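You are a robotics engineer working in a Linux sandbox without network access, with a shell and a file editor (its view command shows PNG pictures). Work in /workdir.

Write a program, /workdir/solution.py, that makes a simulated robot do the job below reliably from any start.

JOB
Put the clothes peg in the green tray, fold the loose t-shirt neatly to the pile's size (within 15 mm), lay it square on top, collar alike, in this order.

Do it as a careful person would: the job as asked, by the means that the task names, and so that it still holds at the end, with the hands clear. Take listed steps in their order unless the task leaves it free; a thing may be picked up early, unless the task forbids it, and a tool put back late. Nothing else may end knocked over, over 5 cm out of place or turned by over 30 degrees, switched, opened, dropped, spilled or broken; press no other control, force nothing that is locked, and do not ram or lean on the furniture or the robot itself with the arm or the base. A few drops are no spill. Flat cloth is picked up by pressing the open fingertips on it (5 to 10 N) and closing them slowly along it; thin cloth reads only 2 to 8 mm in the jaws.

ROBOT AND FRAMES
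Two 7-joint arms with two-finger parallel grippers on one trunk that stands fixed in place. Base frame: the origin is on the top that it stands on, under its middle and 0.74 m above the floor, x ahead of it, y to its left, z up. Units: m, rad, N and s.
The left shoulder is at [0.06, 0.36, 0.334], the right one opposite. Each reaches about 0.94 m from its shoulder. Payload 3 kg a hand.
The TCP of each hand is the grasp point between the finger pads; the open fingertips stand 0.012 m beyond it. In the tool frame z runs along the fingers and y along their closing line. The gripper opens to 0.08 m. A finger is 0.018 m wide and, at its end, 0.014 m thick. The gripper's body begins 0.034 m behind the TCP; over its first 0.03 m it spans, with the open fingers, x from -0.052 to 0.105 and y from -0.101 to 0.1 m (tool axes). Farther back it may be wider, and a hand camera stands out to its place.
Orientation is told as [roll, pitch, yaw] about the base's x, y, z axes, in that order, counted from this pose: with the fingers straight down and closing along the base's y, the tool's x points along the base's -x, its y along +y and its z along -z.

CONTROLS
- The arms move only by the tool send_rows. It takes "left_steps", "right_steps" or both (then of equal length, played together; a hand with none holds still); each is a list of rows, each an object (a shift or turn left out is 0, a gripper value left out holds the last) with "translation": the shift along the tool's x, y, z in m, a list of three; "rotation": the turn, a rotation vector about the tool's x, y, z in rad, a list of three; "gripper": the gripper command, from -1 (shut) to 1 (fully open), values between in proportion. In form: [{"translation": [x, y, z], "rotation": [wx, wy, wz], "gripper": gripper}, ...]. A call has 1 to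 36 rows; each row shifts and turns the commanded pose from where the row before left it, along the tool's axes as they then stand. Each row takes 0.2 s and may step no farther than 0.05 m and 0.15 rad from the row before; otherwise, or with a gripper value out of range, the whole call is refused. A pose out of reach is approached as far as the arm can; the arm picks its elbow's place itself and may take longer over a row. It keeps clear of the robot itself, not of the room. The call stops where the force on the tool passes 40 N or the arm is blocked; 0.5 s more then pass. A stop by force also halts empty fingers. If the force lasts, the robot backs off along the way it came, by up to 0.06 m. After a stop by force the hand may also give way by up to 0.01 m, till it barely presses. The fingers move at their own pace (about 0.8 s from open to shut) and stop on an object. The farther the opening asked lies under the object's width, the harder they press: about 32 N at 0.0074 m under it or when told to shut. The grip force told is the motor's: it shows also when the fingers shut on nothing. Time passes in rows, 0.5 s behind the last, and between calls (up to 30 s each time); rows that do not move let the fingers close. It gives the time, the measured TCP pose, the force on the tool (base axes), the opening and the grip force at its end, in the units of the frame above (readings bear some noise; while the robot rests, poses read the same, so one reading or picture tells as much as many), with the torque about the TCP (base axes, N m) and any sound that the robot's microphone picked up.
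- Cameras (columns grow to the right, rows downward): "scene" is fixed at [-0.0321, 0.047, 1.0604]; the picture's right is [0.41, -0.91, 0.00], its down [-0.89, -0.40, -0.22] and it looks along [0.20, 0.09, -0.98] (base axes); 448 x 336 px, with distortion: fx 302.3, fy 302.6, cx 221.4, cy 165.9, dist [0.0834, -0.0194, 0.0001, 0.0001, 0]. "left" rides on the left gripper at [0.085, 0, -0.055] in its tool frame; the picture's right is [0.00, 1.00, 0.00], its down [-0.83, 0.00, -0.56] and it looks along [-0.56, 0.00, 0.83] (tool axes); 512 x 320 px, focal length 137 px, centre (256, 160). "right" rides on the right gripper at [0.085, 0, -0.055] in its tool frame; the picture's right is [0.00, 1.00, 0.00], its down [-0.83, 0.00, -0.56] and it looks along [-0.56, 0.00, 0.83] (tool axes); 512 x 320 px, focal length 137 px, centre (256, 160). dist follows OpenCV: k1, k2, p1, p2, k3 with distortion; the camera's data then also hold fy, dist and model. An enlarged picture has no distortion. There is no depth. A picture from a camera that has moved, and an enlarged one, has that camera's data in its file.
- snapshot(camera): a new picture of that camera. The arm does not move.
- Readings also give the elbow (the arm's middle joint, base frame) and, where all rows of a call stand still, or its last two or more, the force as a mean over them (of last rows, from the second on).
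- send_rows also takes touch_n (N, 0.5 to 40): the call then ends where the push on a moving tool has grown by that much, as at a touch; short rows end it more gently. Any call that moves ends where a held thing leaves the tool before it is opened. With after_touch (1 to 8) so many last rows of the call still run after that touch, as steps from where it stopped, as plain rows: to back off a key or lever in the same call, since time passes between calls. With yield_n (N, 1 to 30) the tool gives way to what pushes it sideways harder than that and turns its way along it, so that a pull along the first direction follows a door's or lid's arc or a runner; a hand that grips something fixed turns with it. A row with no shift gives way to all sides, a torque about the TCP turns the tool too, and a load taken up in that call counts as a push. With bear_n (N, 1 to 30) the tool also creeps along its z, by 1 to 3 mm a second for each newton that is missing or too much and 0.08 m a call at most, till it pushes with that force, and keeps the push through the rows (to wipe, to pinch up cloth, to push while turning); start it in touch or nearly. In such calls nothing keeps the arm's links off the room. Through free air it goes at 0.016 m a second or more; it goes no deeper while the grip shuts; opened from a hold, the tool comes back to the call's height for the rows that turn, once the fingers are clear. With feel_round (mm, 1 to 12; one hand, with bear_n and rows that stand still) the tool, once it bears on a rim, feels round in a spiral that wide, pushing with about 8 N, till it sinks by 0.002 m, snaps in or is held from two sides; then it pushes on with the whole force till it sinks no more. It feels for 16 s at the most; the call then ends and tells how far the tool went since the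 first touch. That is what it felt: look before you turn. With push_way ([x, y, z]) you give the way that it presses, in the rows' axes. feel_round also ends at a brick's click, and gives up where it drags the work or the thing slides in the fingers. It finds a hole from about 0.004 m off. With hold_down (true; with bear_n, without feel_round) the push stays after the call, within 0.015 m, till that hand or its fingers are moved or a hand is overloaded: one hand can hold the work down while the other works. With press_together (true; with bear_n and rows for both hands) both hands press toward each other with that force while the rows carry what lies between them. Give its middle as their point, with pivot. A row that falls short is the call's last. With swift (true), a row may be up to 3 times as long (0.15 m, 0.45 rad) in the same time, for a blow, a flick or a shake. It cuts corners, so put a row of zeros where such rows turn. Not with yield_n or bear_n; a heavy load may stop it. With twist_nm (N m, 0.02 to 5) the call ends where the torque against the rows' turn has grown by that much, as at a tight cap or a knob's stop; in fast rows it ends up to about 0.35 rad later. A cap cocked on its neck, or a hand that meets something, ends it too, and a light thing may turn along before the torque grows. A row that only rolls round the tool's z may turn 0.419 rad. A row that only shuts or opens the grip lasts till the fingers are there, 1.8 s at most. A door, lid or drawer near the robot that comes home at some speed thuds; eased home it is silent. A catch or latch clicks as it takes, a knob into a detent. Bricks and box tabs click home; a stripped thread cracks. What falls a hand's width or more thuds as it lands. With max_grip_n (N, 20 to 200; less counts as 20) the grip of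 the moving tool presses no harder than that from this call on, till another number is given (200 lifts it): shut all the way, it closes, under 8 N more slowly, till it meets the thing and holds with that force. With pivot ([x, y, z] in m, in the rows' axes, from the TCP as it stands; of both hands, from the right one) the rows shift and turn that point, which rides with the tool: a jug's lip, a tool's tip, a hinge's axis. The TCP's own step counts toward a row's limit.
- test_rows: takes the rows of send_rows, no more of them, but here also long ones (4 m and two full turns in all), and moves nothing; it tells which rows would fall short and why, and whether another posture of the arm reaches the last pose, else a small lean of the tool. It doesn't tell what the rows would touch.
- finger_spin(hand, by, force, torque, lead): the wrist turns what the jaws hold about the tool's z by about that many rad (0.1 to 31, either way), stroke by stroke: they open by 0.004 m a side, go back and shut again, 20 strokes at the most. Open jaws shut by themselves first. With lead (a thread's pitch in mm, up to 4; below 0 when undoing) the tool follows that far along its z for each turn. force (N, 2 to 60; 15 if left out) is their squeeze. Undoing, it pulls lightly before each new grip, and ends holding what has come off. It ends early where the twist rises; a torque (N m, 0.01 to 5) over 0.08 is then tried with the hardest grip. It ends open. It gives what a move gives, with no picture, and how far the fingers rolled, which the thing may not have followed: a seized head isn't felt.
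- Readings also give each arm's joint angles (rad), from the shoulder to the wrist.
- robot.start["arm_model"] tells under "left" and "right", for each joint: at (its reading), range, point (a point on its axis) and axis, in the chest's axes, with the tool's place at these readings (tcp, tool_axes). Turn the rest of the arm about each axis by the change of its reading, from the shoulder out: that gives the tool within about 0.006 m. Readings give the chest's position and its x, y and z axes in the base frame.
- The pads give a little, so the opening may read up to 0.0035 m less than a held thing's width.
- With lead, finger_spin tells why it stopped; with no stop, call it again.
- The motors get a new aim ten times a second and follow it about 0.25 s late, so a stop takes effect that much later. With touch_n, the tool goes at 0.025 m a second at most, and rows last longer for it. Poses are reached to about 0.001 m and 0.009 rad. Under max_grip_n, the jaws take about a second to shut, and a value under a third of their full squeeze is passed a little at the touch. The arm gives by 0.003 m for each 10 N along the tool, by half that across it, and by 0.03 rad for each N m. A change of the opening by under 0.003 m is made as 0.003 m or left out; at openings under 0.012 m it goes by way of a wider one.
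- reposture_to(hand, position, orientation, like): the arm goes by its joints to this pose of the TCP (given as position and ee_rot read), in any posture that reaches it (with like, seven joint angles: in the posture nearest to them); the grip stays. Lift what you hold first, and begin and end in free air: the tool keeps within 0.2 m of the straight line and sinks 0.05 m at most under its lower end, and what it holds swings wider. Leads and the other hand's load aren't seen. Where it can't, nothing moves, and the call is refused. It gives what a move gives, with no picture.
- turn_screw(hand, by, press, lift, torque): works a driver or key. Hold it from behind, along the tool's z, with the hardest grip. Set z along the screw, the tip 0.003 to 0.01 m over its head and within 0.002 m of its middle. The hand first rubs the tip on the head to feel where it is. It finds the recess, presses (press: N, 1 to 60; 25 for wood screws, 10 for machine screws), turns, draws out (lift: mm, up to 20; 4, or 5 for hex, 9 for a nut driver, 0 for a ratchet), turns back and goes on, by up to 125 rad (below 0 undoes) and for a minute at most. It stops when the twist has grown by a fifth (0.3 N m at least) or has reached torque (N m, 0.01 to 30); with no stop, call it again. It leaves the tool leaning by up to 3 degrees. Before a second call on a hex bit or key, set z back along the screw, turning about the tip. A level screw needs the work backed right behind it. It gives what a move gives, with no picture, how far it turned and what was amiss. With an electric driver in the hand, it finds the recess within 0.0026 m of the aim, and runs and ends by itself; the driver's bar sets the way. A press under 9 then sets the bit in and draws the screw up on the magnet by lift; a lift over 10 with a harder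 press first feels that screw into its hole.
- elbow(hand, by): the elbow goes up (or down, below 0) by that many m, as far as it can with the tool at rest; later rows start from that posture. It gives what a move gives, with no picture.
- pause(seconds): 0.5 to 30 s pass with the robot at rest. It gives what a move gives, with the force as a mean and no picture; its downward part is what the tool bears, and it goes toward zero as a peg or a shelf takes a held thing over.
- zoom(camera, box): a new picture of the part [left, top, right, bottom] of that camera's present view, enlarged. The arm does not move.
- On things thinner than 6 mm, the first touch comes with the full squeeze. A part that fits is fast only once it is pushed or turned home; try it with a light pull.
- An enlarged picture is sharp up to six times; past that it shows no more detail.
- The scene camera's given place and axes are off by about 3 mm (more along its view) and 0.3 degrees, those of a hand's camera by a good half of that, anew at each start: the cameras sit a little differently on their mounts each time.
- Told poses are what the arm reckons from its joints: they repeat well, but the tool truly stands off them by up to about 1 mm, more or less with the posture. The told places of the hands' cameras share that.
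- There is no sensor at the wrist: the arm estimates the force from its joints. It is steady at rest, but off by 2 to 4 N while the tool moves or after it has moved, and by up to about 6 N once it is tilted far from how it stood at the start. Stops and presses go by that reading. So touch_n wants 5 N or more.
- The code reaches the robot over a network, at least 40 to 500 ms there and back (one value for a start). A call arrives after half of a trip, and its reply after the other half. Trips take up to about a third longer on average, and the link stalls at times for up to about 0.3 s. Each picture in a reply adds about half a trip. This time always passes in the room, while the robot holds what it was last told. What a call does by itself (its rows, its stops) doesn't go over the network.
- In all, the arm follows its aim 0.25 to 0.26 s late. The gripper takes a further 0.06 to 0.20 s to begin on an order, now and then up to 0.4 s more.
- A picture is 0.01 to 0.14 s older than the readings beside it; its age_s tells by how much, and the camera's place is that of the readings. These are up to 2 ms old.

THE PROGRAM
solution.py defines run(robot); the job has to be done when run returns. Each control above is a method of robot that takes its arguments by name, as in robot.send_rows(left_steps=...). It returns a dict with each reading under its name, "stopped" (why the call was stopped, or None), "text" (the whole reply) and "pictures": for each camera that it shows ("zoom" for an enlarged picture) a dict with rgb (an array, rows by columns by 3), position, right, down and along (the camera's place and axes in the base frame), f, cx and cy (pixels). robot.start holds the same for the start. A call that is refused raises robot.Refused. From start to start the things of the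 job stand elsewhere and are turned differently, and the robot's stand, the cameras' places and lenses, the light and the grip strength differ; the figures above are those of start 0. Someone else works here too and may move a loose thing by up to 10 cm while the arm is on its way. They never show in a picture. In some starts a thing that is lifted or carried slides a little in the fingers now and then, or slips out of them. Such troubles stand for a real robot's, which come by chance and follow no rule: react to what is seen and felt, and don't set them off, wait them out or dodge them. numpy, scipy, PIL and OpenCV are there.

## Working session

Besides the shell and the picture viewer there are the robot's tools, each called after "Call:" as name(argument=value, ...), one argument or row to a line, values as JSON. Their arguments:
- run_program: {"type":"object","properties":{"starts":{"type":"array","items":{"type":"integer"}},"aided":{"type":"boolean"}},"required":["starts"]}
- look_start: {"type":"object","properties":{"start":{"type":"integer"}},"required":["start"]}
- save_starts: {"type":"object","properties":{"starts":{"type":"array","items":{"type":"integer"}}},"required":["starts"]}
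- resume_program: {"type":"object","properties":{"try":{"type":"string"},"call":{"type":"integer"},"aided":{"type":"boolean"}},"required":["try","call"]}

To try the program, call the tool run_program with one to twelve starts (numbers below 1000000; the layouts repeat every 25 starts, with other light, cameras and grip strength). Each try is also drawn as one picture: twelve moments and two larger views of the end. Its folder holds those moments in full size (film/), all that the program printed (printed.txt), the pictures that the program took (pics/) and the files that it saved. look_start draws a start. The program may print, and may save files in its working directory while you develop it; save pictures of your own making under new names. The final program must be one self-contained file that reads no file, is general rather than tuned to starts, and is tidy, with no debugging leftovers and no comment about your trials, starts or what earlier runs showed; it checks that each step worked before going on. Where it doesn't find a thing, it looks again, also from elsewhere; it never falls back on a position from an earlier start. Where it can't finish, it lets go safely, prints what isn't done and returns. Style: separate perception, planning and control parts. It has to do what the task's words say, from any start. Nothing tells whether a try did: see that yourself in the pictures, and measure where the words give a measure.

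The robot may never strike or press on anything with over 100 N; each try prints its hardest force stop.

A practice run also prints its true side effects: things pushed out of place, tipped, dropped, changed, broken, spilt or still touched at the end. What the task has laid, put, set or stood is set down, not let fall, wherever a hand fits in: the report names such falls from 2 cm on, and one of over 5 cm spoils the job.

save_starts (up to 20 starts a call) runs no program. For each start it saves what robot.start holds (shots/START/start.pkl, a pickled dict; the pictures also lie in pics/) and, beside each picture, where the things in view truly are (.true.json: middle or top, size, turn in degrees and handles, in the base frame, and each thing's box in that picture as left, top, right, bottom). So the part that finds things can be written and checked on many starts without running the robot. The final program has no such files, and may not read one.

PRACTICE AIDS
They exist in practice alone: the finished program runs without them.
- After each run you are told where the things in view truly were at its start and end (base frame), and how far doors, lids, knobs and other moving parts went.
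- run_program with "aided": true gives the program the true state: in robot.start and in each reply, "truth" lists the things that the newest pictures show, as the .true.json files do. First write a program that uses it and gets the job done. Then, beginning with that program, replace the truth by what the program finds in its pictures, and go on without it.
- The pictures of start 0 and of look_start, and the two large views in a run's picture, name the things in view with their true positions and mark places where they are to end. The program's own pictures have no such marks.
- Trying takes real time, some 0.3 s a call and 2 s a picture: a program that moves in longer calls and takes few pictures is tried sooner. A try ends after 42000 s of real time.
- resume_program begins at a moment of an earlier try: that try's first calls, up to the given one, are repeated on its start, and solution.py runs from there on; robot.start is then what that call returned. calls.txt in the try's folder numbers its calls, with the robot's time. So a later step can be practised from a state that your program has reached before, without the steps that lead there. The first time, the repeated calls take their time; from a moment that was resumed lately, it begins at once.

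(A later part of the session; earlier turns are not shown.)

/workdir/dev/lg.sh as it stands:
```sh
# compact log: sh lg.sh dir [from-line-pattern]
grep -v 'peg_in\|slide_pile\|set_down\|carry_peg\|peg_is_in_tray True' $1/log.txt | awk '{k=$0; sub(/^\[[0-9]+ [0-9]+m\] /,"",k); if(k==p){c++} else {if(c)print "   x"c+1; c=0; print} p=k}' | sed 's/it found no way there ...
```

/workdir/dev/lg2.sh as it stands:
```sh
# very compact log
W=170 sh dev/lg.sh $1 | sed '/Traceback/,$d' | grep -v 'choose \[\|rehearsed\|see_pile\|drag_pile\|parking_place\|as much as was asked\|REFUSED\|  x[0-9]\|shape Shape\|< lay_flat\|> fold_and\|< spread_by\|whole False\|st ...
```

```bash
cd /workdir; cat src/60_control.py; cat dev/hooks.py
```

```text
# ================================================================ control

CLEAR_HEIGHT = 0.2


class Hands:
    """Moves the two arms; every move is rehearsed first and checked afterwards."""

    def __init__(self, robot, planner):
        self.robot, self.planner, self.reading = robot, planner, robot.start
        self.told_shut = dict.fromkeys(HANDS, False)

    def call(self, control, **arguments):
        reply = getattr(self.robot, control)(**arguments)
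        if "left_position" in reply:
            self.reading = reply
        return reply

    def send(self, rows, **options):
        for hand in rows:
            if "gripper" in rows[hand][-1]:
                self.told_shut[hand] = rows[hand][-1]["gripper"] == -1
        return self.call("send_rows", **{hand + "_steps": rows[hand] for hand in rows}, **options)

    def joints(self, hands=HANDS):
        return {hand: np.array(self.reading[hand + "_joint angles"]) for hand in hands}

    def pose(self, hand):
        now = np.r_[self.reading[hand + "_position"], self.reading[hand + "_ee_rot"]]
        now[5] = self.planner.arms[hand].yaw_of(self.joints()[hand], now[5])
        return now

    def opening(self, hand):
        return self.reading[hand + "_gripper_width"]

    def force(self, hand):
        return np.array(self.reading[hand + "_force"])

    def holds(self, hand):
        return self.told_shut[hand] and self.opening(hand) > 0.0007

    def play(self, paths, step=0.045, opening=None, **options):
        """Sends rows through the waypoints. Returns whether the hands got to the last one."""
        paths = {hand: np.vstack([self.pose(hand), path]) for hand, path in paths.items()}
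        counts, rows = steps_needed(paths.values(), step, 0.105), {}
        grip = {} if opening is None else {"gripper": 2 * opening / FULL_OPENING - 1}
        tracks = {hand: cut(path, counts) for hand, path in paths.items()}
        for hand, track in tracks.items():
            axes = tool_axes(track[:, 3:])
            shifts = np.einsum("nji,nj->ni", axes[:-1], np.diff(track[:, :3], axis=0))
            turns = Rotation.from_matrix(axes[:-1].swapaxes(1, 2) @ axes[1:]).as_rotvec()
            rows[hand] = [{"translation": s.tolist(), "rotation": t.tolist(), **grip} for s, t in zip(shifts, turns)]
        for first in range(0, counts.sum(), 36):
            last = min(first + 36, counts.sum())
            reply = self.send({hand: rows[hand][first:last] for hand in rows}, **options)
            if reply["stopped"] or any(dist(self.pose(hand)[:3], tracks[hand][last, :3]) > 0.012 for hand in rows):
                return False
        return True

    def move(self, paths, slack, least=-0.02, **options):
        """Like play, after bending the hands' angles so that the arms stay clear."""
        paths = {hand: [self.pose(hand), *path] for hand, path in paths.items()}
        route, spare = self.planner.route(self.joints(), paths, [RIGID, *slack])
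        if spare < least:
            raise NoRoom("there is no room for the arms to make a move")
        return self.play({hand: path[1:] for hand, path in route.items()}, **options)

    def set_opening(self, hands, opening):
        self.send(dict.fromkeys(hands, [{"gripper": 2 * opening / FULL_OPENING - 1}]))

    def reposture(self, hand, posture):
        goal = self.planner.arms[hand].pose_at(posture)
        try:
            self.call("reposture_to", hand=hand, position=goal[:3].tolist(), orientation=wrap(goal[3:]).tolist(),
                      like=posture.tolist())
        except self.robot.Refused:
            return False
        return np.abs(self.joints()[hand] - posture).max() < 0.5 and dist(self.pose(hand)[:3], goal[:3]) < 0.02

    def swing(self, hand, posture):
        """Takes one arm to a posture by its joints or, where the robot finds that too narrow, by rows along that way."""
        if self.reposture(hand, posture):
            return True
        path = self.planner.swing_path(hand, self.joints()[hand], posture)
        track = cut(np.array([[self.pose(hand), *path]]), [2] * len(path))
        spare = self.planner.rehearse(self.joints(), {hand: track})[0]
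        return (spare - np.minimum(spare[0] - 0.004, 0)).min() > -0.008 and self.play({hand: path})

    def go_to(self, goals):
        """Brings the arms into the given postures through free air; draws them back first where no way is free."""
        barred, leasts = [], [0.0, -0.004, -0.012, -0.02]
        while leasts and len(barred) < 12:
            swings = self.planner.transit(self.joints(), goals, barred, leasts[0])
            if swings is None:
                del leasts[0]
                for hand in goals:
                    self.draw_back(hand, max(self.pose(hand)[2], 0.28), 0.09)
                continue
            for hand, posture in swings:
                before = np.concatenate(list(self.joints().values()))
                if not self.swing(hand, posture):
                    barred.append((hand, before, posture))
                    break
            else:
                return
        raise NoRoom("the arms found no free way")

    def draw_back(self, hand, height, wanted):
        path = self.planner.way_out(self.joints(), hand, self.pose(hand), height, wanted)
        path = path[dist(path, self.pose(hand)) > 0.005]
        if len(path):
            self.play({hand: path})

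    def rise(self, hands=HANDS):
        for hand in hands:
            if self.pose(hand)[2] < CLEAR_HEIGHT - 0.03:
                self.draw_back(hand, CLEAR_HEIGHT, COMFORT)

    def picture(self, hand, spot, radius):
        """A sharp picture of a round part of the table from where the hand is."""
        wide = self.call("snapshot", camera=hand)["pictures"][hand]
        box = window(wide, spot, radius)
        return self.call("zoom", camera=hand, box=box)["pictures"]["zoom"] if box else wide

    def look(self, spot, radius, holder=None, highest=0.48):
        """Brings a free hand over a spot, the other one out of the way unless it is the holder, and takes a picture."""
        free = [hand for hand in HANDS if hand != holder]
        staying = self.joints([holder] if holder else [])
        hand, posture = self.planner.viewpoint(spot, min(0.03 + 1.45 * radius, highest), free, staying)
        self.rise(free)
        self.go_to({**{other: self.planner.park(other, spot, posture[None]) for other in free if other != hand}, hand: posture})
        return self.picture(hand, spot, radius)

    def hover(self, route, idle):
        """Brings the hands to the first waypoints of a route and the idle arms to their postures."""
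        self.rise(list(route) + [hand for hand in idle if not self.holds(hand)])
        free = {hand: posture for hand, posture in idle.items() if not self.holds(hand)}
        self.go_to({**free, **{hand: self.planner.arms[hand].posture(path[0]) for hand, path in route.items()}})
        for hand, path in route.items():
            path[:, 5] += 2 * math.pi * round((self.pose(hand)[5] - path[0, 5]) / (2 * math.pi))

    def descend(self, route, opening, **options):
        """Goes down from the start of a route to where it takes hold. Returns whether the hands got there."""
        return (self.play({hand: [path[1]] for hand, path in route.items()}, opening=opening)
                and self.play({hand: [path[2]] for hand, path in route.items()}, step=0.015, **options))

    def shut(self, hands, thickness=0.0):
        """Closes the fingers slowly. Returns the hands that hold nothing, or nothing as thick as that."""
        openings = np.linspace(self.opening(hands[0]), 0, 5)[1:]
        rows = [{"translation": [0, 0, 1e-4], "gripper": 2 * opening / FULL_OPENING - 1} for opening in openings]
        self.send(dict.fromkeys(hands, rows + [{"gripper": -1}]))
        return [hand for hand in hands if not self.holds(hand) or self.opening(hand) < thickness]

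    def pinch(self, route, move):
        """Presses the open fingertips on the cloth where a route takes hold and closes them along it.

        A hand that has caught too few layers tries again, a little wider and deeper."""
        goals = {hand: path[2] for hand, path in route.items()}
        for goal in goals.values():
            goal[2] += tip_rise(goal[4])
        if not self.descend(route, move.bite):
            raise Trouble("the fingers did not get down to the shirt")
        thin = self.shut(list(goals), move.thickness)
        for deeper in (0.0015, 0.003):
            if thin:
                self.set_opening(thin, 0.016)
                self.play({hand: [raised(goals[hand], goals[hand][2] + 0.015)] for hand in thin})
                self.set_opening(thin, move.bite + 5 * deeper)
                self.play({hand: [raised(goals[hand], goals[hand][2] - deeper)] for hand in thin}, step=0.008)
                thin = self.shut(thin)
        if thin:
            raise Trouble("the fingers got no hold of the shirt")

    def carry(self, paths, step):
        if not self.play(paths, step=step) or not all(self.holds(hand) for hand in paths):
            raise Trouble("what was carried did not get to its place")

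    def let_go(self, move, route):
        """Opens a little, slides the fingers off what they held and lifts them to the route's last waypoints."""
        self.set_opening(list(route), move.release)
        if move.wipe.any():
            self.play({hand: [path[-2]] for hand, path in route.items()}, step=0.015)
        self.play({hand: [raised(self.pose(hand), self.pose(hand)[2] + 0.04), path[-1]] for hand, path in route.items()})

    def take(self, moves, **choice):
        """Takes hold of the cloth for one of the moves. Returns that move and its route."""
        move, route, idle = self.planner.choose(moves, **choice)
        empty = {hand: path for hand, path in route.items() if not self.holds(hand)}
        self.hover(empty, idle)
        self.pinch(empty, move)
        return move, route

    def refit(self, move, route=None):
        """The route of a move whose hold has been taken, fitted to how the arms really stand."""
        paths, slack = move.in_full()
        paths = {hand: np.vstack([self.pose(hand), path[3:]]) for hand, path in (route or paths).items()}
        fits = []
        for freedom in (0.3, 0.5, 0.7) if route else (1.0, 1.0, 1.0):
            if all(spare < 0.002 for _, spare in fits):
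                fits.append(self.planner.route(self.joints(), paths, freedom * np.array([RIGID, *slack[3:]])))
        route, spare = max(fits, key=lambda fit: fit[1])
        if spare < -0.02:
            raise NoRoom("there is no room for the arms to make a move")
        return {hand: path[1:] for hand, path in route.items()}

    def lay(self, move, route=None):
        """Goes on with a move whose hold has been taken, and lets go."""
        route = self.refit(move, route)
        self.carry({hand: path[:-2 - move.landing] for hand, path in route.items()}, move.step)
        if move.landing:
            self.call("pause", seconds=0.5)
            self.carry({hand: path[-2 - move.landing:-2] for hand, path in route.items()}, move.step)
        self.let_go(move, route)

    def handle(self, moves, **choice):
        """Makes one of the moves with the cloth from taking hold to letting go. Returns that move."""
        move, route = self.take(moves, **choice)
        self.lay(move, route)
        return move

    def drag(self, moves):
        """Bears down lightly with the open fingertips and slides what lies under them."""
        _, route, idle = self.planner.choose(moves)
        self.hover(route, idle)
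        (hand, path), = route.items()
        self.descend(route, 0.075, touch_n=5)
        now = self.pose(hand)
        self.play({hand: [raised(path[3], now[2])]}, step=0.012, bear_n=4, push_way=(-tool_axes(now[3:])[2]).tolist())
        self.rise()

    def push(self, route, idle):
        self.hover(route, idle)
        if self.descend(route, 0.075, touch_n=12):
            self.play({hand: path[3:-2] for hand, path in route.items()}, step=0.02)
        self.rise()

    def set_down(self, spot):
        """Lowers whatever the hands still hold, near a spot if it hangs high, then opens and lifts them."""
        high = [hand for hand in HANDS if self.holds(hand) and self.pose(hand)[2] > 0.06]
        for hand in HANDS:
            if hand not in high:
                self.set_opening([hand], 0.035)
                self.rise([hand])
        try:
            if len(high) == 1 and self.pose(high[0])[2] > 0.16:
                hand, now = high[0], self.pose(high[0])
                path = np.array([pose(spot, now[2], now[5]), pose(spot, 0.1, now[5])])
                self.go_to({OTHER[hand]: self.planner.park(OTHER[hand], spot, self.planner.arms[hand].easy_posture(path))})
                self.move({hand: path}, [ALOFT, ALOFT])
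            if high:
                self.move({hand: [pose(self.pose(hand)[:2], self.planner.room.level(self.pose(hand)[:2]) + 0.035,
                                       self.pose(hand)[5])] for hand in high}, [LEANING])
        except NoRoom:
            pass
        if high:
            self.set_opening(high, 0.035)
        self.rise()


# ---- dev hooks
import os, sys, time, pickle, traceback, copy
CAP=125; LOG=open('log.txt','w'); CALLS=open('calllog.txt','w'); T0=time.time(); STATE={'n':0,'truth':None,'looks':[]}
np.set_printoptions(precision=3,suppress=True,linewidth=200)
def startno(): return int(os.getcwd().split('start')[-1].split('_')[0])
def log(*a):
    for f in (LOG,CALLS): print(f"[{STATE['n']} {(time.time()-T0)/60:.0f}m]",*a,file=f,flush=True)
def truth_of(r,name):
    return [t for t in (r.get('truth') or []) if isinstance(t,dict) and t.get('name')==name]
class LogRobot:
    def __init__(s,r): s.r=r; s.start=r.start; s.Refused=r.Refused; s.t=time.process_time()
    def __getattr__(s,name):
        def call(**k):
            if time.time()-T0>60*CAP: raise TimeoutError
            t=time.time(); cpu=time.process_time()-s.t
            try: r=getattr(s.r,name)(**k)
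            except s.r.Refused as e:
                log(f'{name} REFUSED {str(e)[:200]}'); s.t=time.process_time(); raise
            STATE['n']+=1; s.t=time.process_time(); n=len(k.get('left_steps') or k.get('right_steps') or [])
            w=lambda *a:print(*a,file=CALLS,flush=True)
            w(f'#{STATE["n"]} {name} {k.get("hand") or k.get("camera") or n} cpu {cpu:.1f} real {time.time()-t:.1f}s t={r.get("time_s")}')
            if r.get('stopped'): log('STOPPED',name,r['stopped'])
            if 'left_position' in r:
                for h in HANDS:
                    if h==k.get('hand') or h+'_steps' in k: w(f'    {h} p={r.get(h+"_position")} rot={r.get(h+"_ee_rot")} F={r.get(h+"_force")} w={r.get(h+"_gripper_width")} g={r.get(h+"_grasp_force")} J={r[h+"_joint angles"]}')
            extra=[l for l in r['text'].split('\n') if l and not l.startswith(('left_','right_','time_s','chest','left joints','right joints','taken','stops so far')) and 'times; it has' not in l]
            if extra: w('    TEXT',' | '.join(extra)[:400])
            for c in truth_of(r,'orange t-shirt')[:1]:
                STATE['truth']=c
                if name=='zoom': w('    TRUTH',c)
            return r
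        return call
def brief(x):
    if isinstance(x,Box): return f'Box({x.centre},{math.degrees(x.angle):.0f},{x.size})'
    if isinstance(x,Cloth): return f'Cloth({x.centre},area {x.size:.3f},print {x.shows_print},whole {x.whole})'
    if isinstance(x,Shape): return f'Shape({brief(x.frame)})'
    if isinstance(x,Corner): return f'Corner({x.point},{x.angle:.1f})'
    if isinstance(x,(list,tuple)): return '('+','.join(map(brief,x[:4]))+')'
    if isinstance(x,dict) or callable(x) or isinstance(x,(Job,Hands,Room)) or hasattr(x,'__next__'): return ''
    if isinstance(x,Move): return 'Move'
    return f'{x:.3f}' if isinstance(x,float) else str(x)
def traced(f,enter=True):
    def g(*a,**k):
        if enter: log('>',f.__name__,*map(brief,a))
        try: r=f(*a,**k)
        except Trouble as e: log('!',f.__name__,e); raise
        if r is not None or not enter: log('<',f.__name__,brief(r))
        return r
    return g
for _n in 'carry_peg drag_pile hang_and_spread spread_by lay_by_hem fold_and_stack take_off_pile'.split(): setattr(Job,_n,traced(getattr(Job,_n)))
for _n in 'see_pile peg_is_in_tray peg_in lay_flat'.split(): setattr(Job,_n,traced(getattr(Job,_n),False))
Hands.set_down=traced(Hands.set_down); Workplace.rehearsed=traced(Workplace.rehearsed,False)
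for _n in 'parking_place stacking_place strip_fault package_fault stack_fault'.split(): globals()[_n]=traced(globals()[_n],False)
_find_cloth=find_cloth
def find_cloth(picture,spot,room,z=0.004):
    c=_find_cloth(picture,spot,room,z); job=STATE['job']
    STATE['looks'].append(dict(n=STATE['n'],spot=spot,z=z,truth=STATE['truth'],boxes={k:vars(getattr(room,k)).copy() for k in ('table','pile','pile_home','tray')},others=[vars(b) for b in room.others],work_spot=job.work_spot,stage=sys._getframe(2).f_code.co_name))
    pickle.dump(STATE['looks'],open('looks.pkl','wb')); log('cloth',brief(c),'hem',c and brief(c.hem()))
    return c
_flat=lies_flat
def lies_flat(s,t):
    r=_flat(s,t); log('flat?',r,brief(s),'neck',np.array(s.neck()),'sides',np.array([[sd*s.edge(sd,*p).mean() for p in ((0.03,0.1),(0.1,0.2),(0.27,0.34))] for sd in (1,-1)]).ravel()); return r
_route=ArmPlanner.route; _choose=ArmPlanner.choose
def why(s,joints,route):
    sp=s.rehearse(joints,{h:cut(p[None],steps_needed(route.values(),0.07,0.35)) for h,p in route.items()})[0]
    names=['wall','foot','pole','obase','base','low','under','limit']
    for t,n in zip(s.room.things(),['pile','tray']+['sign']*9): names+=[n]*(1+(t.height>0.08))
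    names=[h[0]+'.'+n for h in [h for h in joints if h not in route]+list(route) if h in route for n in names+['reach']]+['arms']
    at=np.cumsum(steps_needed(route.values(),0.07,0.35))
    return ' '.join(f'{names[i]}@{np.searchsorted(at,sp[:,i].argmin())+1}/{len(at)}:{sp[:,i].min():.3f}' for i in np.argsort(sp.min(0))[:2] if sp[:,i].min()<0.008)
def _r(s,joints,*a,**k):
    r=_route(s,joints,*a,**k); STATE.setdefault('sp',[]).append(round(r[1],3))
    if r[1]<0.008: print('    route',sys._getframe(1).f_code.co_name,why(s,joints,r[0]),file=CALLS)
    return r
def _c(s,*a,**k):
    STATE['sp']=[]
    try: r=_choose(s,*a,**k)
    except Trouble: log('choose FAILED',STATE['sp']); raise
    log('choose',STATE['sp'][-6:],len(STATE['sp']),{h:(p[1,:2].round(3).tolist(),p[-2,:2].round(3).tolist()) for h,p in r[1].items()}); return r
ArmPlanner.route=_r; ArmPlanner.choose=_c
_shut=Hands.shut
def _s(s,hands,*a):
    r=_shut(s,hands,*a); log('shut',{h:f'{s.opening(h)*1e4:.0f}/{s.force(h)[2]:.0f}N' for h in hands}); return r
Hands.shut=_s
def restore(job,path,n):
    L=[l for l in pickle.load(open(path+'/looks.pkl','rb')) if l['n']<=n][-1]; b={k:Box(**v) for k,v in L['boxes'].items()}
    room=job.planner.room=Room(b['table'],b['pile_home'],b['tray'],[Box(**v) for v in L['others']]); room.pile=b['pile']
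    job.work_spot=L['work_spot']; job.shirt_spot=L['spot']; STATE['n']=n
def run(robot):
    if 'arm_model' not in robot.start: robot.start['arm_model']=pickle.load(open(f'/workdir/shots/{startno()%25}/start.pkl','rb'))['arm_model']
    robot=LogRobot(robot); job=STATE['job']=Job(robot)
    try: experiment(job)
    except (Trouble,robot.Refused) as e: log('GAVE UP',e); print('Not done',job.undone,e)
    except Exception: log(traceback.format_exc()); print('CRASH'); return
    job.finish(); log('END')
def experiment(job): job.do()
_move=Hands.move
def _m(s,paths,slack,**k):
    try: return _move(s,paths,slack,**k)
    except NoRoom:
        P={h:np.array([s.pose(h),*p]) for h,p in paths.items()}; c=steps_needed(P.values(),0.07,0.35)
        sp=s.planner.rehearse(s.joints(),{h:cut(p[None],c) for h,p in P.items()})[0]; log('NOROOM',sp.min(0),sp.argmin(0),P); raise
Hands.move=_m
_transit=ArmPlanner.transit
def _t(s,joints,goals,barred,least):
    r=_transit(s,joints,goals,barred,least)
    if r is None:
        log('TRANSIT',least,{h:s.arms[h].pose_at(q) for h,q in joints.items()},{h:s.arms[h].pose_at(q) for h,q in goals.items()},len(barred)); pickle.dump((joints,goals),open('transit.pkl','wb'))
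    return r
ArmPlanner.transit=_t
def measure(shape,tag):
    n=shape.neck(); mm=lambda a:(np.array(a)*1000).round().astype(int)
    log(tag,brief(shape),'neck',mm(n),'ends',mm(shape.end(-1,-0.07,0.07)[::2]),mm(shape.end(1,-0.07,0.07)[::2]),'edges',mm(shape.edge(1,0.02,n[0]-0.04)),mm(shape.edge(-1,0.02,n[0]-0.04)))
    t=STATE['truth']
    if t: log('  truth',mm(shape.frame.local(np.array(t['own_corners']+[t['neck']])[:,:2])).tolist(),'rect',mm(shape.frame.local(np.array(t['corners'])[:,:2])).tolist(),t['top_z'],t['lies_open'])
def on_pile(job,pile):
    pic=job.hands.look(pile.centre,0.18); t=STATE['truth']; mm=lambda a:(np.array(a)*1000).round().astype(int)
    if t: log('  final',mm(pile.local(np.array(t['own_corners']+[t['neck']])[:,:2])).tolist(),'rect',mm(pile.local(np.array(t['corners'])[:,:2])).tolist(),t['top_z'],t['lies_open'])
_see=Job.fold
def _ss(s,*a):
    r=_see(s,*a)
    try: measure(r,'shape')
    except Exception as e: log('measure',e)
    return r
Job.fold=_ss
_sf=stack_fault
def stack_fault(pic,pile):
    t=STATE['truth']; mm=lambda a:(np.array(a)*1000).round().astype(int); STATE['looks'].append({**STATE['looks'][-1],'n':STATE['n'],'truth':t,'stage':'stack','spot':pile.centre,'z':0.056,'boxes':{**STATE['looks'][-1]['boxes'],'pile':vars(pile).copy()}}); pickle.dump(STATE['looks'],open('looks.pkl','wb'))
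    if t: log('  final',mm(pile.local(np.array(t['own_corners']+[t['neck']])[:,:2])).tolist(),'rect',mm(pile.local(np.array(t['corners'])[:,:2])).tolist(),t['top_z'],t['lies_open'])
    return _sf(pic,pile)
def peek(job,hand,spot,offset,z,yaw,r=0.08):
    p=pose(np.array(spot)+offset,z,yaw); job.hands.rise(); job.hands.go_to({OTHER[hand]:job.planner.park(OTHER[hand],np.array(spot)),hand:job.planner.arms[hand].posture(p)})
    return job.hands.picture(hand,np.array(spot),r)
def use_true_room(job):
    sys.path.insert(0,'/workdir/dev'); from truthroom import truth_room
    r=truth_room(startno()); a=heading(r['along'])
    table=Box(r['along']*(r['s0']+r['s1'])/2+r['back']*(r['front_t']+r['back_t']+0.015)/2,a,(r['s1']-r['s0'],r['back_t']+0.015-r['front_t']))
    job.planner.room=Room(table,Box(r['pile']['centre'][:2],math.radians(r['pile']['yaw']+90),(0.229,0.189),0.042),Box(r['tray']['centre'][:2],math.radians(r['tray']['yaw']),(0.13,0.10),0.028),[Box(r['sign'],a,(0.21,0.117),0.134)])
    job.work_spot=job.shirt_spot=np.array(r['heap']['centre'][:2])
```

```bash
cd /workdir; for s in 29 31 32 33 34 35 37 48; do echo "=== $s"; sh dev/lg2.sh runs/051_start$s | sed 's/the force on the tool passed its limit at/F=/g; s/(the readings are from after the stop); //g' | cut -c1-2600; done
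```

```text
=== 29
32 {R: 102/2N}|46 C(.032)|49 C(.031)|49 > HANG|54 {L: 40/4N}|62 {R: 36/5N}|74 C(.089)|74 > SPREAD|79 {L: 40/4N, R: 26/6N}|91 C(.113) hem|91 > HEM|96 {L: 23/8N, R: 33/2N}|101 {L: 40/7N}|107 < lay_by_hem laid|113 C(.138) hem|113 flat? False neck [ .429 -. ] sides [.151 .155 .203 .15 .155 .202]|113 > HEM|118 {L: 26/6N, R: 33/3N}|124 < lay_by_hem laid|130 C(.138) hem|130 flat? True neck [.428 . ] sides [.158 .161 .192 .154 .154 .196]|135 {L: 26/7N, R: 79/9N}|145 C(.106)|145 truth [[6, -137], [-1, 10], [310, 35], [323, -156], [416, 3]] rect [[363, -180], [405, 92], [-11, 80], [5, -145]] .03 .71|150 {L: 26/6N, R: 36/10N}|160 C(.075)|160 truth [[5, -26], [-3, 4], [309, 33], [327, -44], [414, 0]] rect [[410, -93], [402, 89], [-12, 73], [4, -90]] .033 .51|160 < strip_fault .006|165 {L: 33/9N, R: 26/10N}|170 {L: 36/7N, R: 89/11N}|180 C(.038)|180 truth [[432, -19], [440, 15], [312, 45], [318, -39], [398, 2]] rect [[429, -71], [442, 69], [217, 97], [220, -75]] .042 .27|180 < package_fault .003|213 {L: 59/8N, R: 83/8N}|223 final [[67, 46], [89, -65], [9, -57], [-4, 40], [76, 1]] rect [[61, 97], [-120, 77], [-105, -89], [75, -96]] .078 .25|223 < stack_fault .015|223 < fold_and_stack False|223 > take_off_pile |228 {R: 23/4N}|238 C(.029)|241 C(.029)|241 > HANG|246 {L: 46/4N}|254 {R: 36/6N}|266 C(.081)|266 > HANG|271 {L: 23/6N}|279 {R: 33/6N}|291 C(.100,P)|291 > SPREAD|296 {L: 30/2N, R: 33/8N}|308 C(.107) hem|308 > HEM|311 ! lay_by_hem the fingers did not get down to the shirt|320 C(.107) hem|320 > HEM|325 {L: 26/5N, R: 23/5N}|330 {R: 33/5N}|337 < lay_by_hem laid|343 C(.137) hem|343 flat? True neck [ .426 -. ] sides [.156 .157 .184 .157 .158 .196]|348 {L: 33/4N, R: 79/10N}|358 C(.105)|358 truth [[2, -139], [-7, 16], [290, 29], [328, -146], [415, 5]] rect [[-4, -145],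 [357, -190], [411, 85], [-16, 78]] .028 .71|364 {L: 26/4N, R: 33/10N}|374 C(.075)|374 truth [[-1, -43], [-8, 10], [288, 27], [339, -59], [412, -4]] rect [[0, -92], [403, -101], [409, 76], [-15, 71]] .033 .52|374 < strip_fault .011|379 {L: 33/10N, R: 40/6N}|
=== 31
34 {L: 103/1N}|50 C(.032)|79 C(.032)|79 > HANG|84 {R: 40/3N}|92 {L: 24/8N}|104 C(.087)|104 > SPREAD|109 {L: 35/4N, R: 82/6N}|121 C(.070)|121 > HANG|126 {R: 28/2N}|134 {L: 24/4N}|146 C(.085)|146 > HANG|151 {R: 25/-1N}|159 {L: 70/6N}|171 C(.084)|171 > HANG|176 {R: 28/4N}|185 {L: 35/7N}|197 C(.097)|197 > SPREAD|202 {L: 37/4N, R: 32/6N}|214 C(.108) hem|214 > HEM|219 {L: 30/5N, R: 25/2N}|224 {R: 38/5N}|231 < lay_by_hem laid|237 C(.136,P) hem|237 > HEM|237 choose FAILED [-.015, -.006, -.078, -.017, -.009, -.022]|242 {L: 30/4N, R: 24/8N}|247 {R: 34/8N}|253 < lay_by_hem turned|259 C(.134,P) hem|259 > HEM|259 choose FAILED [-.075, -.025, -.103, -.013, -.061, -.096]|264 {L: 32/6N, R: 35/5N}|270 < lay_by_hem turned|276 C(.134,P) hem|276 > HEM|276 choose FAILED [-.02, -.069, -.084, -.064, -.025, -.086]|281 {L: 31/7N, R: 68/4N}|287 < lay_by_hem turned|293 C(.134,P) hem|293 > HEM|298 {L: 67/6N, R: 34/6N}|305 < lay_by_hem laid|311 C(.132) hem|311 flat? False neck [ .433 -. ] sides [.151 .149 .197 .153 .154 .196]|311 > HEM|316 row 3 (L hand): F= 58 N |316 {L: 36/1N, R: 29/2N}|322 < lay_by_hem laid|328 C(.073)|328 > HANG|333 {R: 40/1N}|342 {L: 31/1N}|354 C(.109) hem|354 > HEM|359 {L: 31/4N, R: 28/3N}|366 < lay_by_hem laid|372 C(.141) hem|372 flat? True neck [.432 . ] sides [.158 .158 .208 .157 .157 .198]|377 {L: 28/5N, R: 23/4N}|382 {R: 41/7N}|392 C(.107)|392 truth [[-8, -136], [4, 23], [330, -20], [319, -157], [418, -1]] rect [[-5, 86], [-8, -136], [353, -192], [404, 100]] .028 .72|397 {L: 25/7N, R: 34/6N}|402 {L: 46/8N}|
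=== 32
35 {L: 0/-1N}|50 {L: 102/-0N}|65 C(.032)|68 C(.031)|68 > HANG|73 {R: 27/6N}|81 {L: 29/4N}|93 C(.107)|93 > SPREAD|98 {L: 29/3N, R: 22/2N}|111 C(.094,P)|111 > SPREAD|116 {L: 42/1N, R: 35/3N}|128 C(.107) hem|128 > HEM|133 {L: 29/4N, R: 30/2N}|139 < lay_by_hem laid|145 C(.137) hem|145 flat? True neck [.431 . ] sides [.158 .159 .191 .158 .158 .183]|150 {L: 29/4N, R: 90/6N}|160 C(.103)|160 truth [[-3, -152], [2, -1], [319, 54], [337, -183], [414, 2]] rect [[-11, 66], [-7, -151], [341, -193], [407, 90]] .041 .7|165 {L: 30/2N, R: 67/5N}|175 C(.073)|175 truth [[-2, -33], [0, -11], [318, 49], [341, -42], [412, -4]] rect [[-13, 58], [-7, -90], [409, -82], [404, 85]] .037 .51|175 < strip_fault .014|175 ! fold_and_stack the sides were not folded in neatly|180 C(.074)|183 C(.074)|183 > HANG|188 {R: 34/5N}|196 {L: 26/4N}|208 C(.081)|208 > HANG|213 {R: 22/6N}|217 C(.047)|221 {L: 34/6N}|234 C(.083)|234 > HANG|239 {R: 30/2N}|247 {L: 30/5N}|259 C(.098,P)|259 > SPREAD|264 {L: 34/2N, R: 30/6N}|276 C(.107) hem|276 > HEM|281 {L: 24/4N, R: 26/2N}|286 {L: 26/3N}|292 < lay_by_hem laid|298 C(.137) hem|298 flat? True neck [ .416 -.001] sides [.159 .164 .199 .153 .15 .201]|303 {L: 51/4N, R: 24/3N}|308 {R: 43/5N}|318 C(.102)|318 truth [[-11, -135], [-15, 14], [302, 33], [312, -219], [409, 12]] rect [[-11, -135], [332, -203], [406, 92], [-17, 88]] .041 .69|323 {L: 26/4N, R: 26/3N}|333 C(.077)|333 truth [[-3, -39], [-14, 1], [309, 49], [310, 13], [407, 11]] rect [[-6, -91], [395, -90], [404, 91], [-20, 77]] .042 .52|333 < strip_fault .016|333 ! fold_and_stack the sides were not folded in neatly|338 C(.078)|341 C(.078)|341 > HANG|346 {R: 30/10N}|354 {L: 42/3N}|367 C(.113,P)|367 > SPREAD|372 {L: 34/2N, R: 34/4N}|384 C(.106) hem|384 > HEM|389 {L: 22/4N, R: 26/4N}|394 {L: 29/5N}|401 < lay_by_hem laid|407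 C(.139) hem|407 flat? True neck [.426 . ] sides [.156 .158 .191 .156 .158 .212]|412 {L: 67/7N, R: 24/2N}|
=== 33
28 choose FAILED [-.016, -.038, -.014, -.009, -.016, -.02, -.023, -.038, -.03, -.013, -.016, -.016]|30 C(.032)|37 {R: 102/2N}|53 {L: 138/-0N}|69 C(.032)|72 C(.032)|72 > HANG|77 {R: 22/5N}|85 {L: 27/3N}|97 C(.101,P)|97 > SPREAD|102 {L: 34/1N, R: 33/2N}|114 C(.108) hem|114 > HEM|119 {L: 21/3N, R: 24/6N}|124 row 4 (L hand): F= 53 N |124 {L: 33/1N, R: 30/2N}|131 < lay_by_hem laid|137 C(.141) hem|137 flat? True neck [.425 . ] sides [.16 .164 .219 .157 .157 .195]|142 {L: 40/5N, R: 22/7N}|147 {R: 32/5N}|157 C(.103)|157 truth [[-12, -136], [-1, 3], [340, -9], [312, -145], [417, -1]] rect [[-12, -136], [347, -190], [416, 78], [-8, 75]] .043 .69|162 {L: 78/3N, R: 39/10N}|172 C(.075)|172 truth [[-6, -47], [-3, -3], [340, -4], [321, -71], [417, -10]] rect [[-8, 69], [-15, -91], [404, -99], [416, 69]] .038 .51|172 < strip_fault .013|172 ! fold_and_stack the sides were not folded in neatly|177 C(.077)|180 C(.076)|180 > HANG|185 {R: 67/12N}|193 {L: 21/3N}|205 C(.090,P)|205 > SPREAD|210 {L: 46/5N, R: 25/4N}|222 C(.113) hem|222 > HEM|227 {L: 29/5N, R: 33/5N}|233 < lay_by_hem laid|239 C(.146) hem|239 flat? True neck [.436 . ] sides [.16 .16 .2 .16 .16 .23]|244 {L: 0/10N, R: 36/9N}|249 {L: 32/7N}|259 C(.110)|259 truth [[-10, -137], [9, 17], [361, 13], [320, -239], [422, -2]] rect [[4, 93], [-10, -137], [320, -239], [426, 77]] .038 .73|264 {L: 25/1N, R: 18/4N}|269 {L: 37/3N, R: 33/9N}|279 C(.070)|279 truth [[-2, -15], [4, -1], [356, 0], [324, 4], [414, -19]] rect [[-3, 66], [-7, -86], [411, -89], [419, 59]] .042 .48|279 < strip_fault .024|279 ! fold_and_stack the sides were not folded in neatly|284 C(.072)|287 C(.071)|287 > HANG|292 {R: 22/9N}|300 {L: 33/6N}|312 C(.066)|312 > HANG|317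 {R: 32/7N}|325 {L: 84/5N}|337 C(.067)|337 > HANG|342 {R: 30/1N}|350 {L: 42/4N}|362 C(.067)|362 > HANG|367 {R: 30/-1N}|375 {L: 29/3N}|387 C(.086,P)|387 > HANG|392 {R: 34/2N}|401 {L: 30/0N}|413 C(.092,P)|413 > SPREAD|418 {L: 27/3N, R: 33/6N}|
=== 34
28 choose FAILED [-.017, -.021, -.013, -.021, -.021, -.041, -.02, -.02, -.025, -.025, -.01, -.029]|30 C(.032)|37 {L: 0/0N}|52 {L: 99/0N}|68 C(.032)|97 C(.032)|97 > HANG|102 {R: 31/2N}|110 {L: 71/9N}|122 C(.079,P)|122 > HANG|127 {R: 37/-1N}|135 {L: 19/5N}|147 C(.061)|147 > HANG|152 {R: 31/1N}|160 {L: 25/4N}|172 C(.062)|172 > HANG|177 {R: 31/0N}|185 {L: 25/2N}|197 C(.062)|197 > HANG|202 {R: 28/1N}|210 {L: 28/1N}|222 C(.058)|222 > HANG|227 {R: 34/-1N}|235 {L: 28/3N}|247 C(.060)|247 > HANG|252 {R: 37/-0N}|260 {L: 25/3N}|272 C(.059)|272 > HANG|277 {R: 37/1N}|285 {L: 25/4N}|297 C(.059)|297 > HANG|302 {R: 31/0N}|310 {L: 25/5N}|322 C(.060)|322 > HANG|327 {R: 37/-1N}|335 {L: 25/5N}|347 C(.061)|347 > HANG|352 {R: 34/-0N}|360 {L: 28/4N}|372 C(.061)|372 > HANG|377 {R: 34/-0N}|385 {L: 34/2N}|
=== 35
35 {L: 102/0N}|51 C(.032)|54 C(.032)|54 > HANG|59 {R: 27/5N}|67 {L: 17/4N}|79 C(.108,P)|79 > SPREAD|84 {L: 24/2N, R: 34/2N}|96 C(.110) hem|96 > HEM|101 {L: 31/4N, R: 24/6N}|106 {R: 37/7N}|113 < lay_by_hem laid|119 C(.142) hem|119 flat? True neck [.434 . ] sides [.159 .162 .197 .159 .161 .192]|124 {L: 24/3N, R: 37/6N}|129 {L: 31/3N}|139 C(.104)|139 truth [[2, -138], [9, 1], [317, 31], [310, -125], [416, 10]] rect [[2, -138], [356, -171], [408, 97], [-9, 76]] .032 .69|144 {L: 31/4N, R: 37/6N}|154 C(.075)|154 truth [[3, -38], [9, -8], [318, 28], [330, -75], [414, 0]] rect [[-8, -83], [400, -91], [407, 87], [-10, 68]] .031 .51|154 < strip_fault .010|159 {L: 24/2N, R: 20/6N}|164 {L: 31/6N, R: 31/11N}|174 C(.039)|174 truth [[421, -31], [357, 63], [330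, 34], [332, -71], [411, 10]] rect [[217, 89], [226, -93], [420, -75], [401, 97]] .042 .26|174 < package_fault .004|183 {L: 24/10N, R: 20/2N}|188 {L: 88/10N, R: 17/4N}|199 final [[81, 104], [33, -98], [25, -67], [58, 90], [113, -60]] rect [[-81, 81], [-106, -82], [79, -134], [119, 46]] .086 .32|199 < stack_fault 1.000|199 < fold_and_stack False|199 > take_off_pile |204 {L: 37/7N}|213 C(.036,P)|216 C(.036,P)|216 > HANG|221 {R: 24/4N}|228 row 3 (L hand): F= 53 N |228 ! hang_and_spread the fingers did not get down to the shirt|239 C(.049)|239 > HANG|244 {R: 31/6N}|252 {L: 37/8N}|264 C(.095)|264 > SPREAD|269 {L: 31/1N, R: 37/7N}|281 C(.086,P)|281 > HANG|286 {R: 41/7N}|294 {L: 71/4N}|306 C(.091,P)|306 > SPREAD|311 {L: 31/-1N, R: 31/4N}|323 C(.112) hem|323 > HEM|328 {L: 27/6N, R: 34/3N}|335 < lay_by_hem laid|341 C(.145) hem|341 flat? True neck [.438 . ] sides [.161 .161 .195 .161 .16 .217]|346 {L: 20/8N, R: 68/4N}|351 {L: 27/8N}|361 C(.106) hem|361 truth [[-13, -134], [23, 14], [351, 43], [308, -220], [425, -1]] rect [[6, 92], [-13, -134], [319, -216], [428, 77]] .038 .71|366 {L: 27/5N, R: 27/2N}|376 C(.077)|376 truth [[-2, -32], [17, 4], [352, 39], [303, -10], [418, -6]] rect [[0, 84], [-15, -79], [398, -104], [421, 73]] .035 .52|376 < strip_fault .012|381 {L: 27/6N, R: 34/-2N}|
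=== 37
33 {L: 101/0N}|48 C(.032)|69 C(.032)|69 > HANG|74 {R: 75/10N}|82 {L: 32/15N}|94 C(.050)|94 > HANG|99 {R: 40/8N}|107 {L: 34/2N}|119 C(.107) hem|119 > HEM|124 {L: 22/3N, R: 23/3N}|129 row 3 (L hand): F= 50 N |129 {L: 96/0N, R: 94/2N}|135 < lay_by_hem laid|141 C(.068)|141 > HANG|146 {R: 32/1N}|154 {L: 23/2N}|166 C(.103)|166 > SPREAD|171 {L: 30/3N, R: 40/5N}|183 C(.114) hem|183 > HEM|188 {L: 23/6N, R: 29/4N}|193 row 3 (L hand): F= 67 N |193 {L: 88/2N}|199 < lay_by_hem laid|205 C(.075,P)|205 > HANG|210 {R: 23/8N}|218 {L: 32/4N}|230 C(.092)|230 > SPREAD|235 {L: 31/2N, R: 32/6N}|247 C(.109) hem|247 > HEM|252 {L: 25/3N, R: 29/4N}|257 {L: 39/6N}|264 < lay_by_hem laid|270 C(.142,P) hem|270 > HEM|275 {L: 35/4N, R: 32/5N}|282 < lay_by_hem laid|288 C(.143) hem|288 flat? True neck [ .437 -. ] sides [.157 .156 .2 .158 .158 .23 ]|293 {L: 23/9N, R: 25/4N}|298 {L: 36/5N, R: 38/6N}|308 C(.107)|308 truth [[-3, -130], [17, -3], [345, 21], [319, -237], [421, 2]] rect [[-11, 77], [-11, -132], [319, -237], [414, 87]] .045 .72|313 {L: 23/2N, R: 20/3N}|318 {L: 46/7N, R: 30/6N}|328 C(.068)|328 truth [[-3, -20], [15, -23], [335, 18], [303, 6], [417, -17]] rect [[-14, 53], [-12, -76], [409, -88], [410, 69]] .044 .46|328 < strip_fault .028|328 ! fold_and_stack the sides were not folded in neatly|332 C(.069)|335 C(.069)|335 > HANG|340 {R: 36/6N}|348 {L: 46/3N}|360 C(.101)|360 > SPREAD|365 {L: 39/1N, R: 29/5N}|377 C(.107) hem|377 > HEM|382 {L: 68/4N, R: 29/5N}|
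=== 48
 x2|36 {R: 104/0N}|51 C(.032)|55 C(.032)|55 > HANG|61 {L: 31/3N}|69 {R: 39/2N}|81 C(.099,P)|81 > SPREAD|86 {L: 36/4N, R: 44/4N}|98 C(.105) hem|98 > HEM|103 {L: 31/3N, R: 39/4N}|109 < lay_by_hem laid|115 C(.133) hem|115 flat? False neck [ .43 -. ] sides [.151 .151 .184 .154 .159 .183]|115 > HEM|120 {L: 31/3N, R: 83/4N}|126 < lay_by_hem laid|132 C(.137) hem|132 flat? True neck [ .43 -. ] sides [.158 .158 .195 .158 .159 .191]|137 {L: 26/1N, R: 39/3N}|147 C(.104)|147 truth [[-2, -152], [33, 8], [285, 13], [321, -153], [413, 14]] rect [[-1, -161], [359, -180], [406, 92], [-5, 49]] .039 .7|152 {L: 31/1N, R: 78/10N}|162 C(.075)|162 truth [[4, -24], [29, 5], [284, 15], [309, -36], [413, 9]] rect [[3, -96], [405, -89], [406, 87], [-6, 43]] .038 .51|162 < strip_fault .005|167 {L: 21/1N, R: 18/5N}|172 {L: 31/6N, R: 26/6N}|182 C(.039)|182 truth [[438, -10], [372, 29], [279, 16], [307, -36], [406, 10]] rect [[226, -95], [439, -60], [400, 86], [217, 92]] .043 .27|182 < package_fault .008|197 row 3 (R hand): F= 40 N |205 row 3 (R hand): F= 43 N |223 {L: 86/1N, R: 78/4N}|233 final [[96, 59], [73, -103], [-19, -17], [-2, 40], [88, -23]] rect [[-97, 88], [-112, -93], [79, -108], [96, 73]] .078 .28|233 < stack_fault .016|233 < fold_and_stack False|233 > take_off_pile |238 {L: 44/3N}|248 C(.024)|251 C(.024)|251 > HANG|256 {L: 83/2N}|264 {R: 39/3N}|280 C(.067,P)|280 > HANG|285 {L: 68/3N}|294 {R: 39/7N}|306 C(.108) hem|306 > HEM|311 {L: 44/2N, R: 34/4N}|317 < lay_by_hem laid|323 C(.139,P) hem|323 > HEM|328 {L: 34/2N, R: 34/3N}|334 < lay_by_hem laid|340 C(.138) hem|340 flat? True neck [.437 . ] sides [.156 .158 .188 .155 .154 .21 ]|340 choose FAILED [-.034, -.033, -.034, -.033]|348 C(.139) hem|348 choose FAILED [-.035, -.033, -.033, -.033]|356 C(.139) hem|356 choose FAILED [-.033, -.033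, -.036, -.033]|364 C(.139) hem|364 ! fold_and_stack a fold could not be made|372 C(.139) hem|375 C(.139) hem|375 > HEM|380 {L: 21/1N, R: 29/5N}|385 {L: 39/5N}|392 < lay_by_hem laid|398 C(.141) hem|398 flat? True neck [.435 . ] sides [.158 .16 .183 .156 .157 .207]|403 {L: 26/4N, R: 34/7N}|413 C(.110)|413 truth [[-4, -151], [9, 10], [338, 78], [303, -190], [426, 13]] rect [[-4, -151], [369, -168], [417, 100], [-5, 82]] .052 .73|418 {L: 23/4N, R: 34/4N}|423 row 3 (L hand): F= 48 N |423 {L: 99/1N}|433 C(.077)|433 truth [[-6, -102], [4, -2], [331, 74], [296, 3], [422, 7]] rect [[2, -131], [431, -46], [406, 100], [-12, 62]] .046 .53|433 < strip_fault .012| x12|459 C(.075)| x13|487 C(.075)|488 TRANSIT .0 {L: array([ .3 , .259, .129, -.119, .43 , -.243]), R: array([ .447, -.523, .3 , .002, -.005, -.398
```

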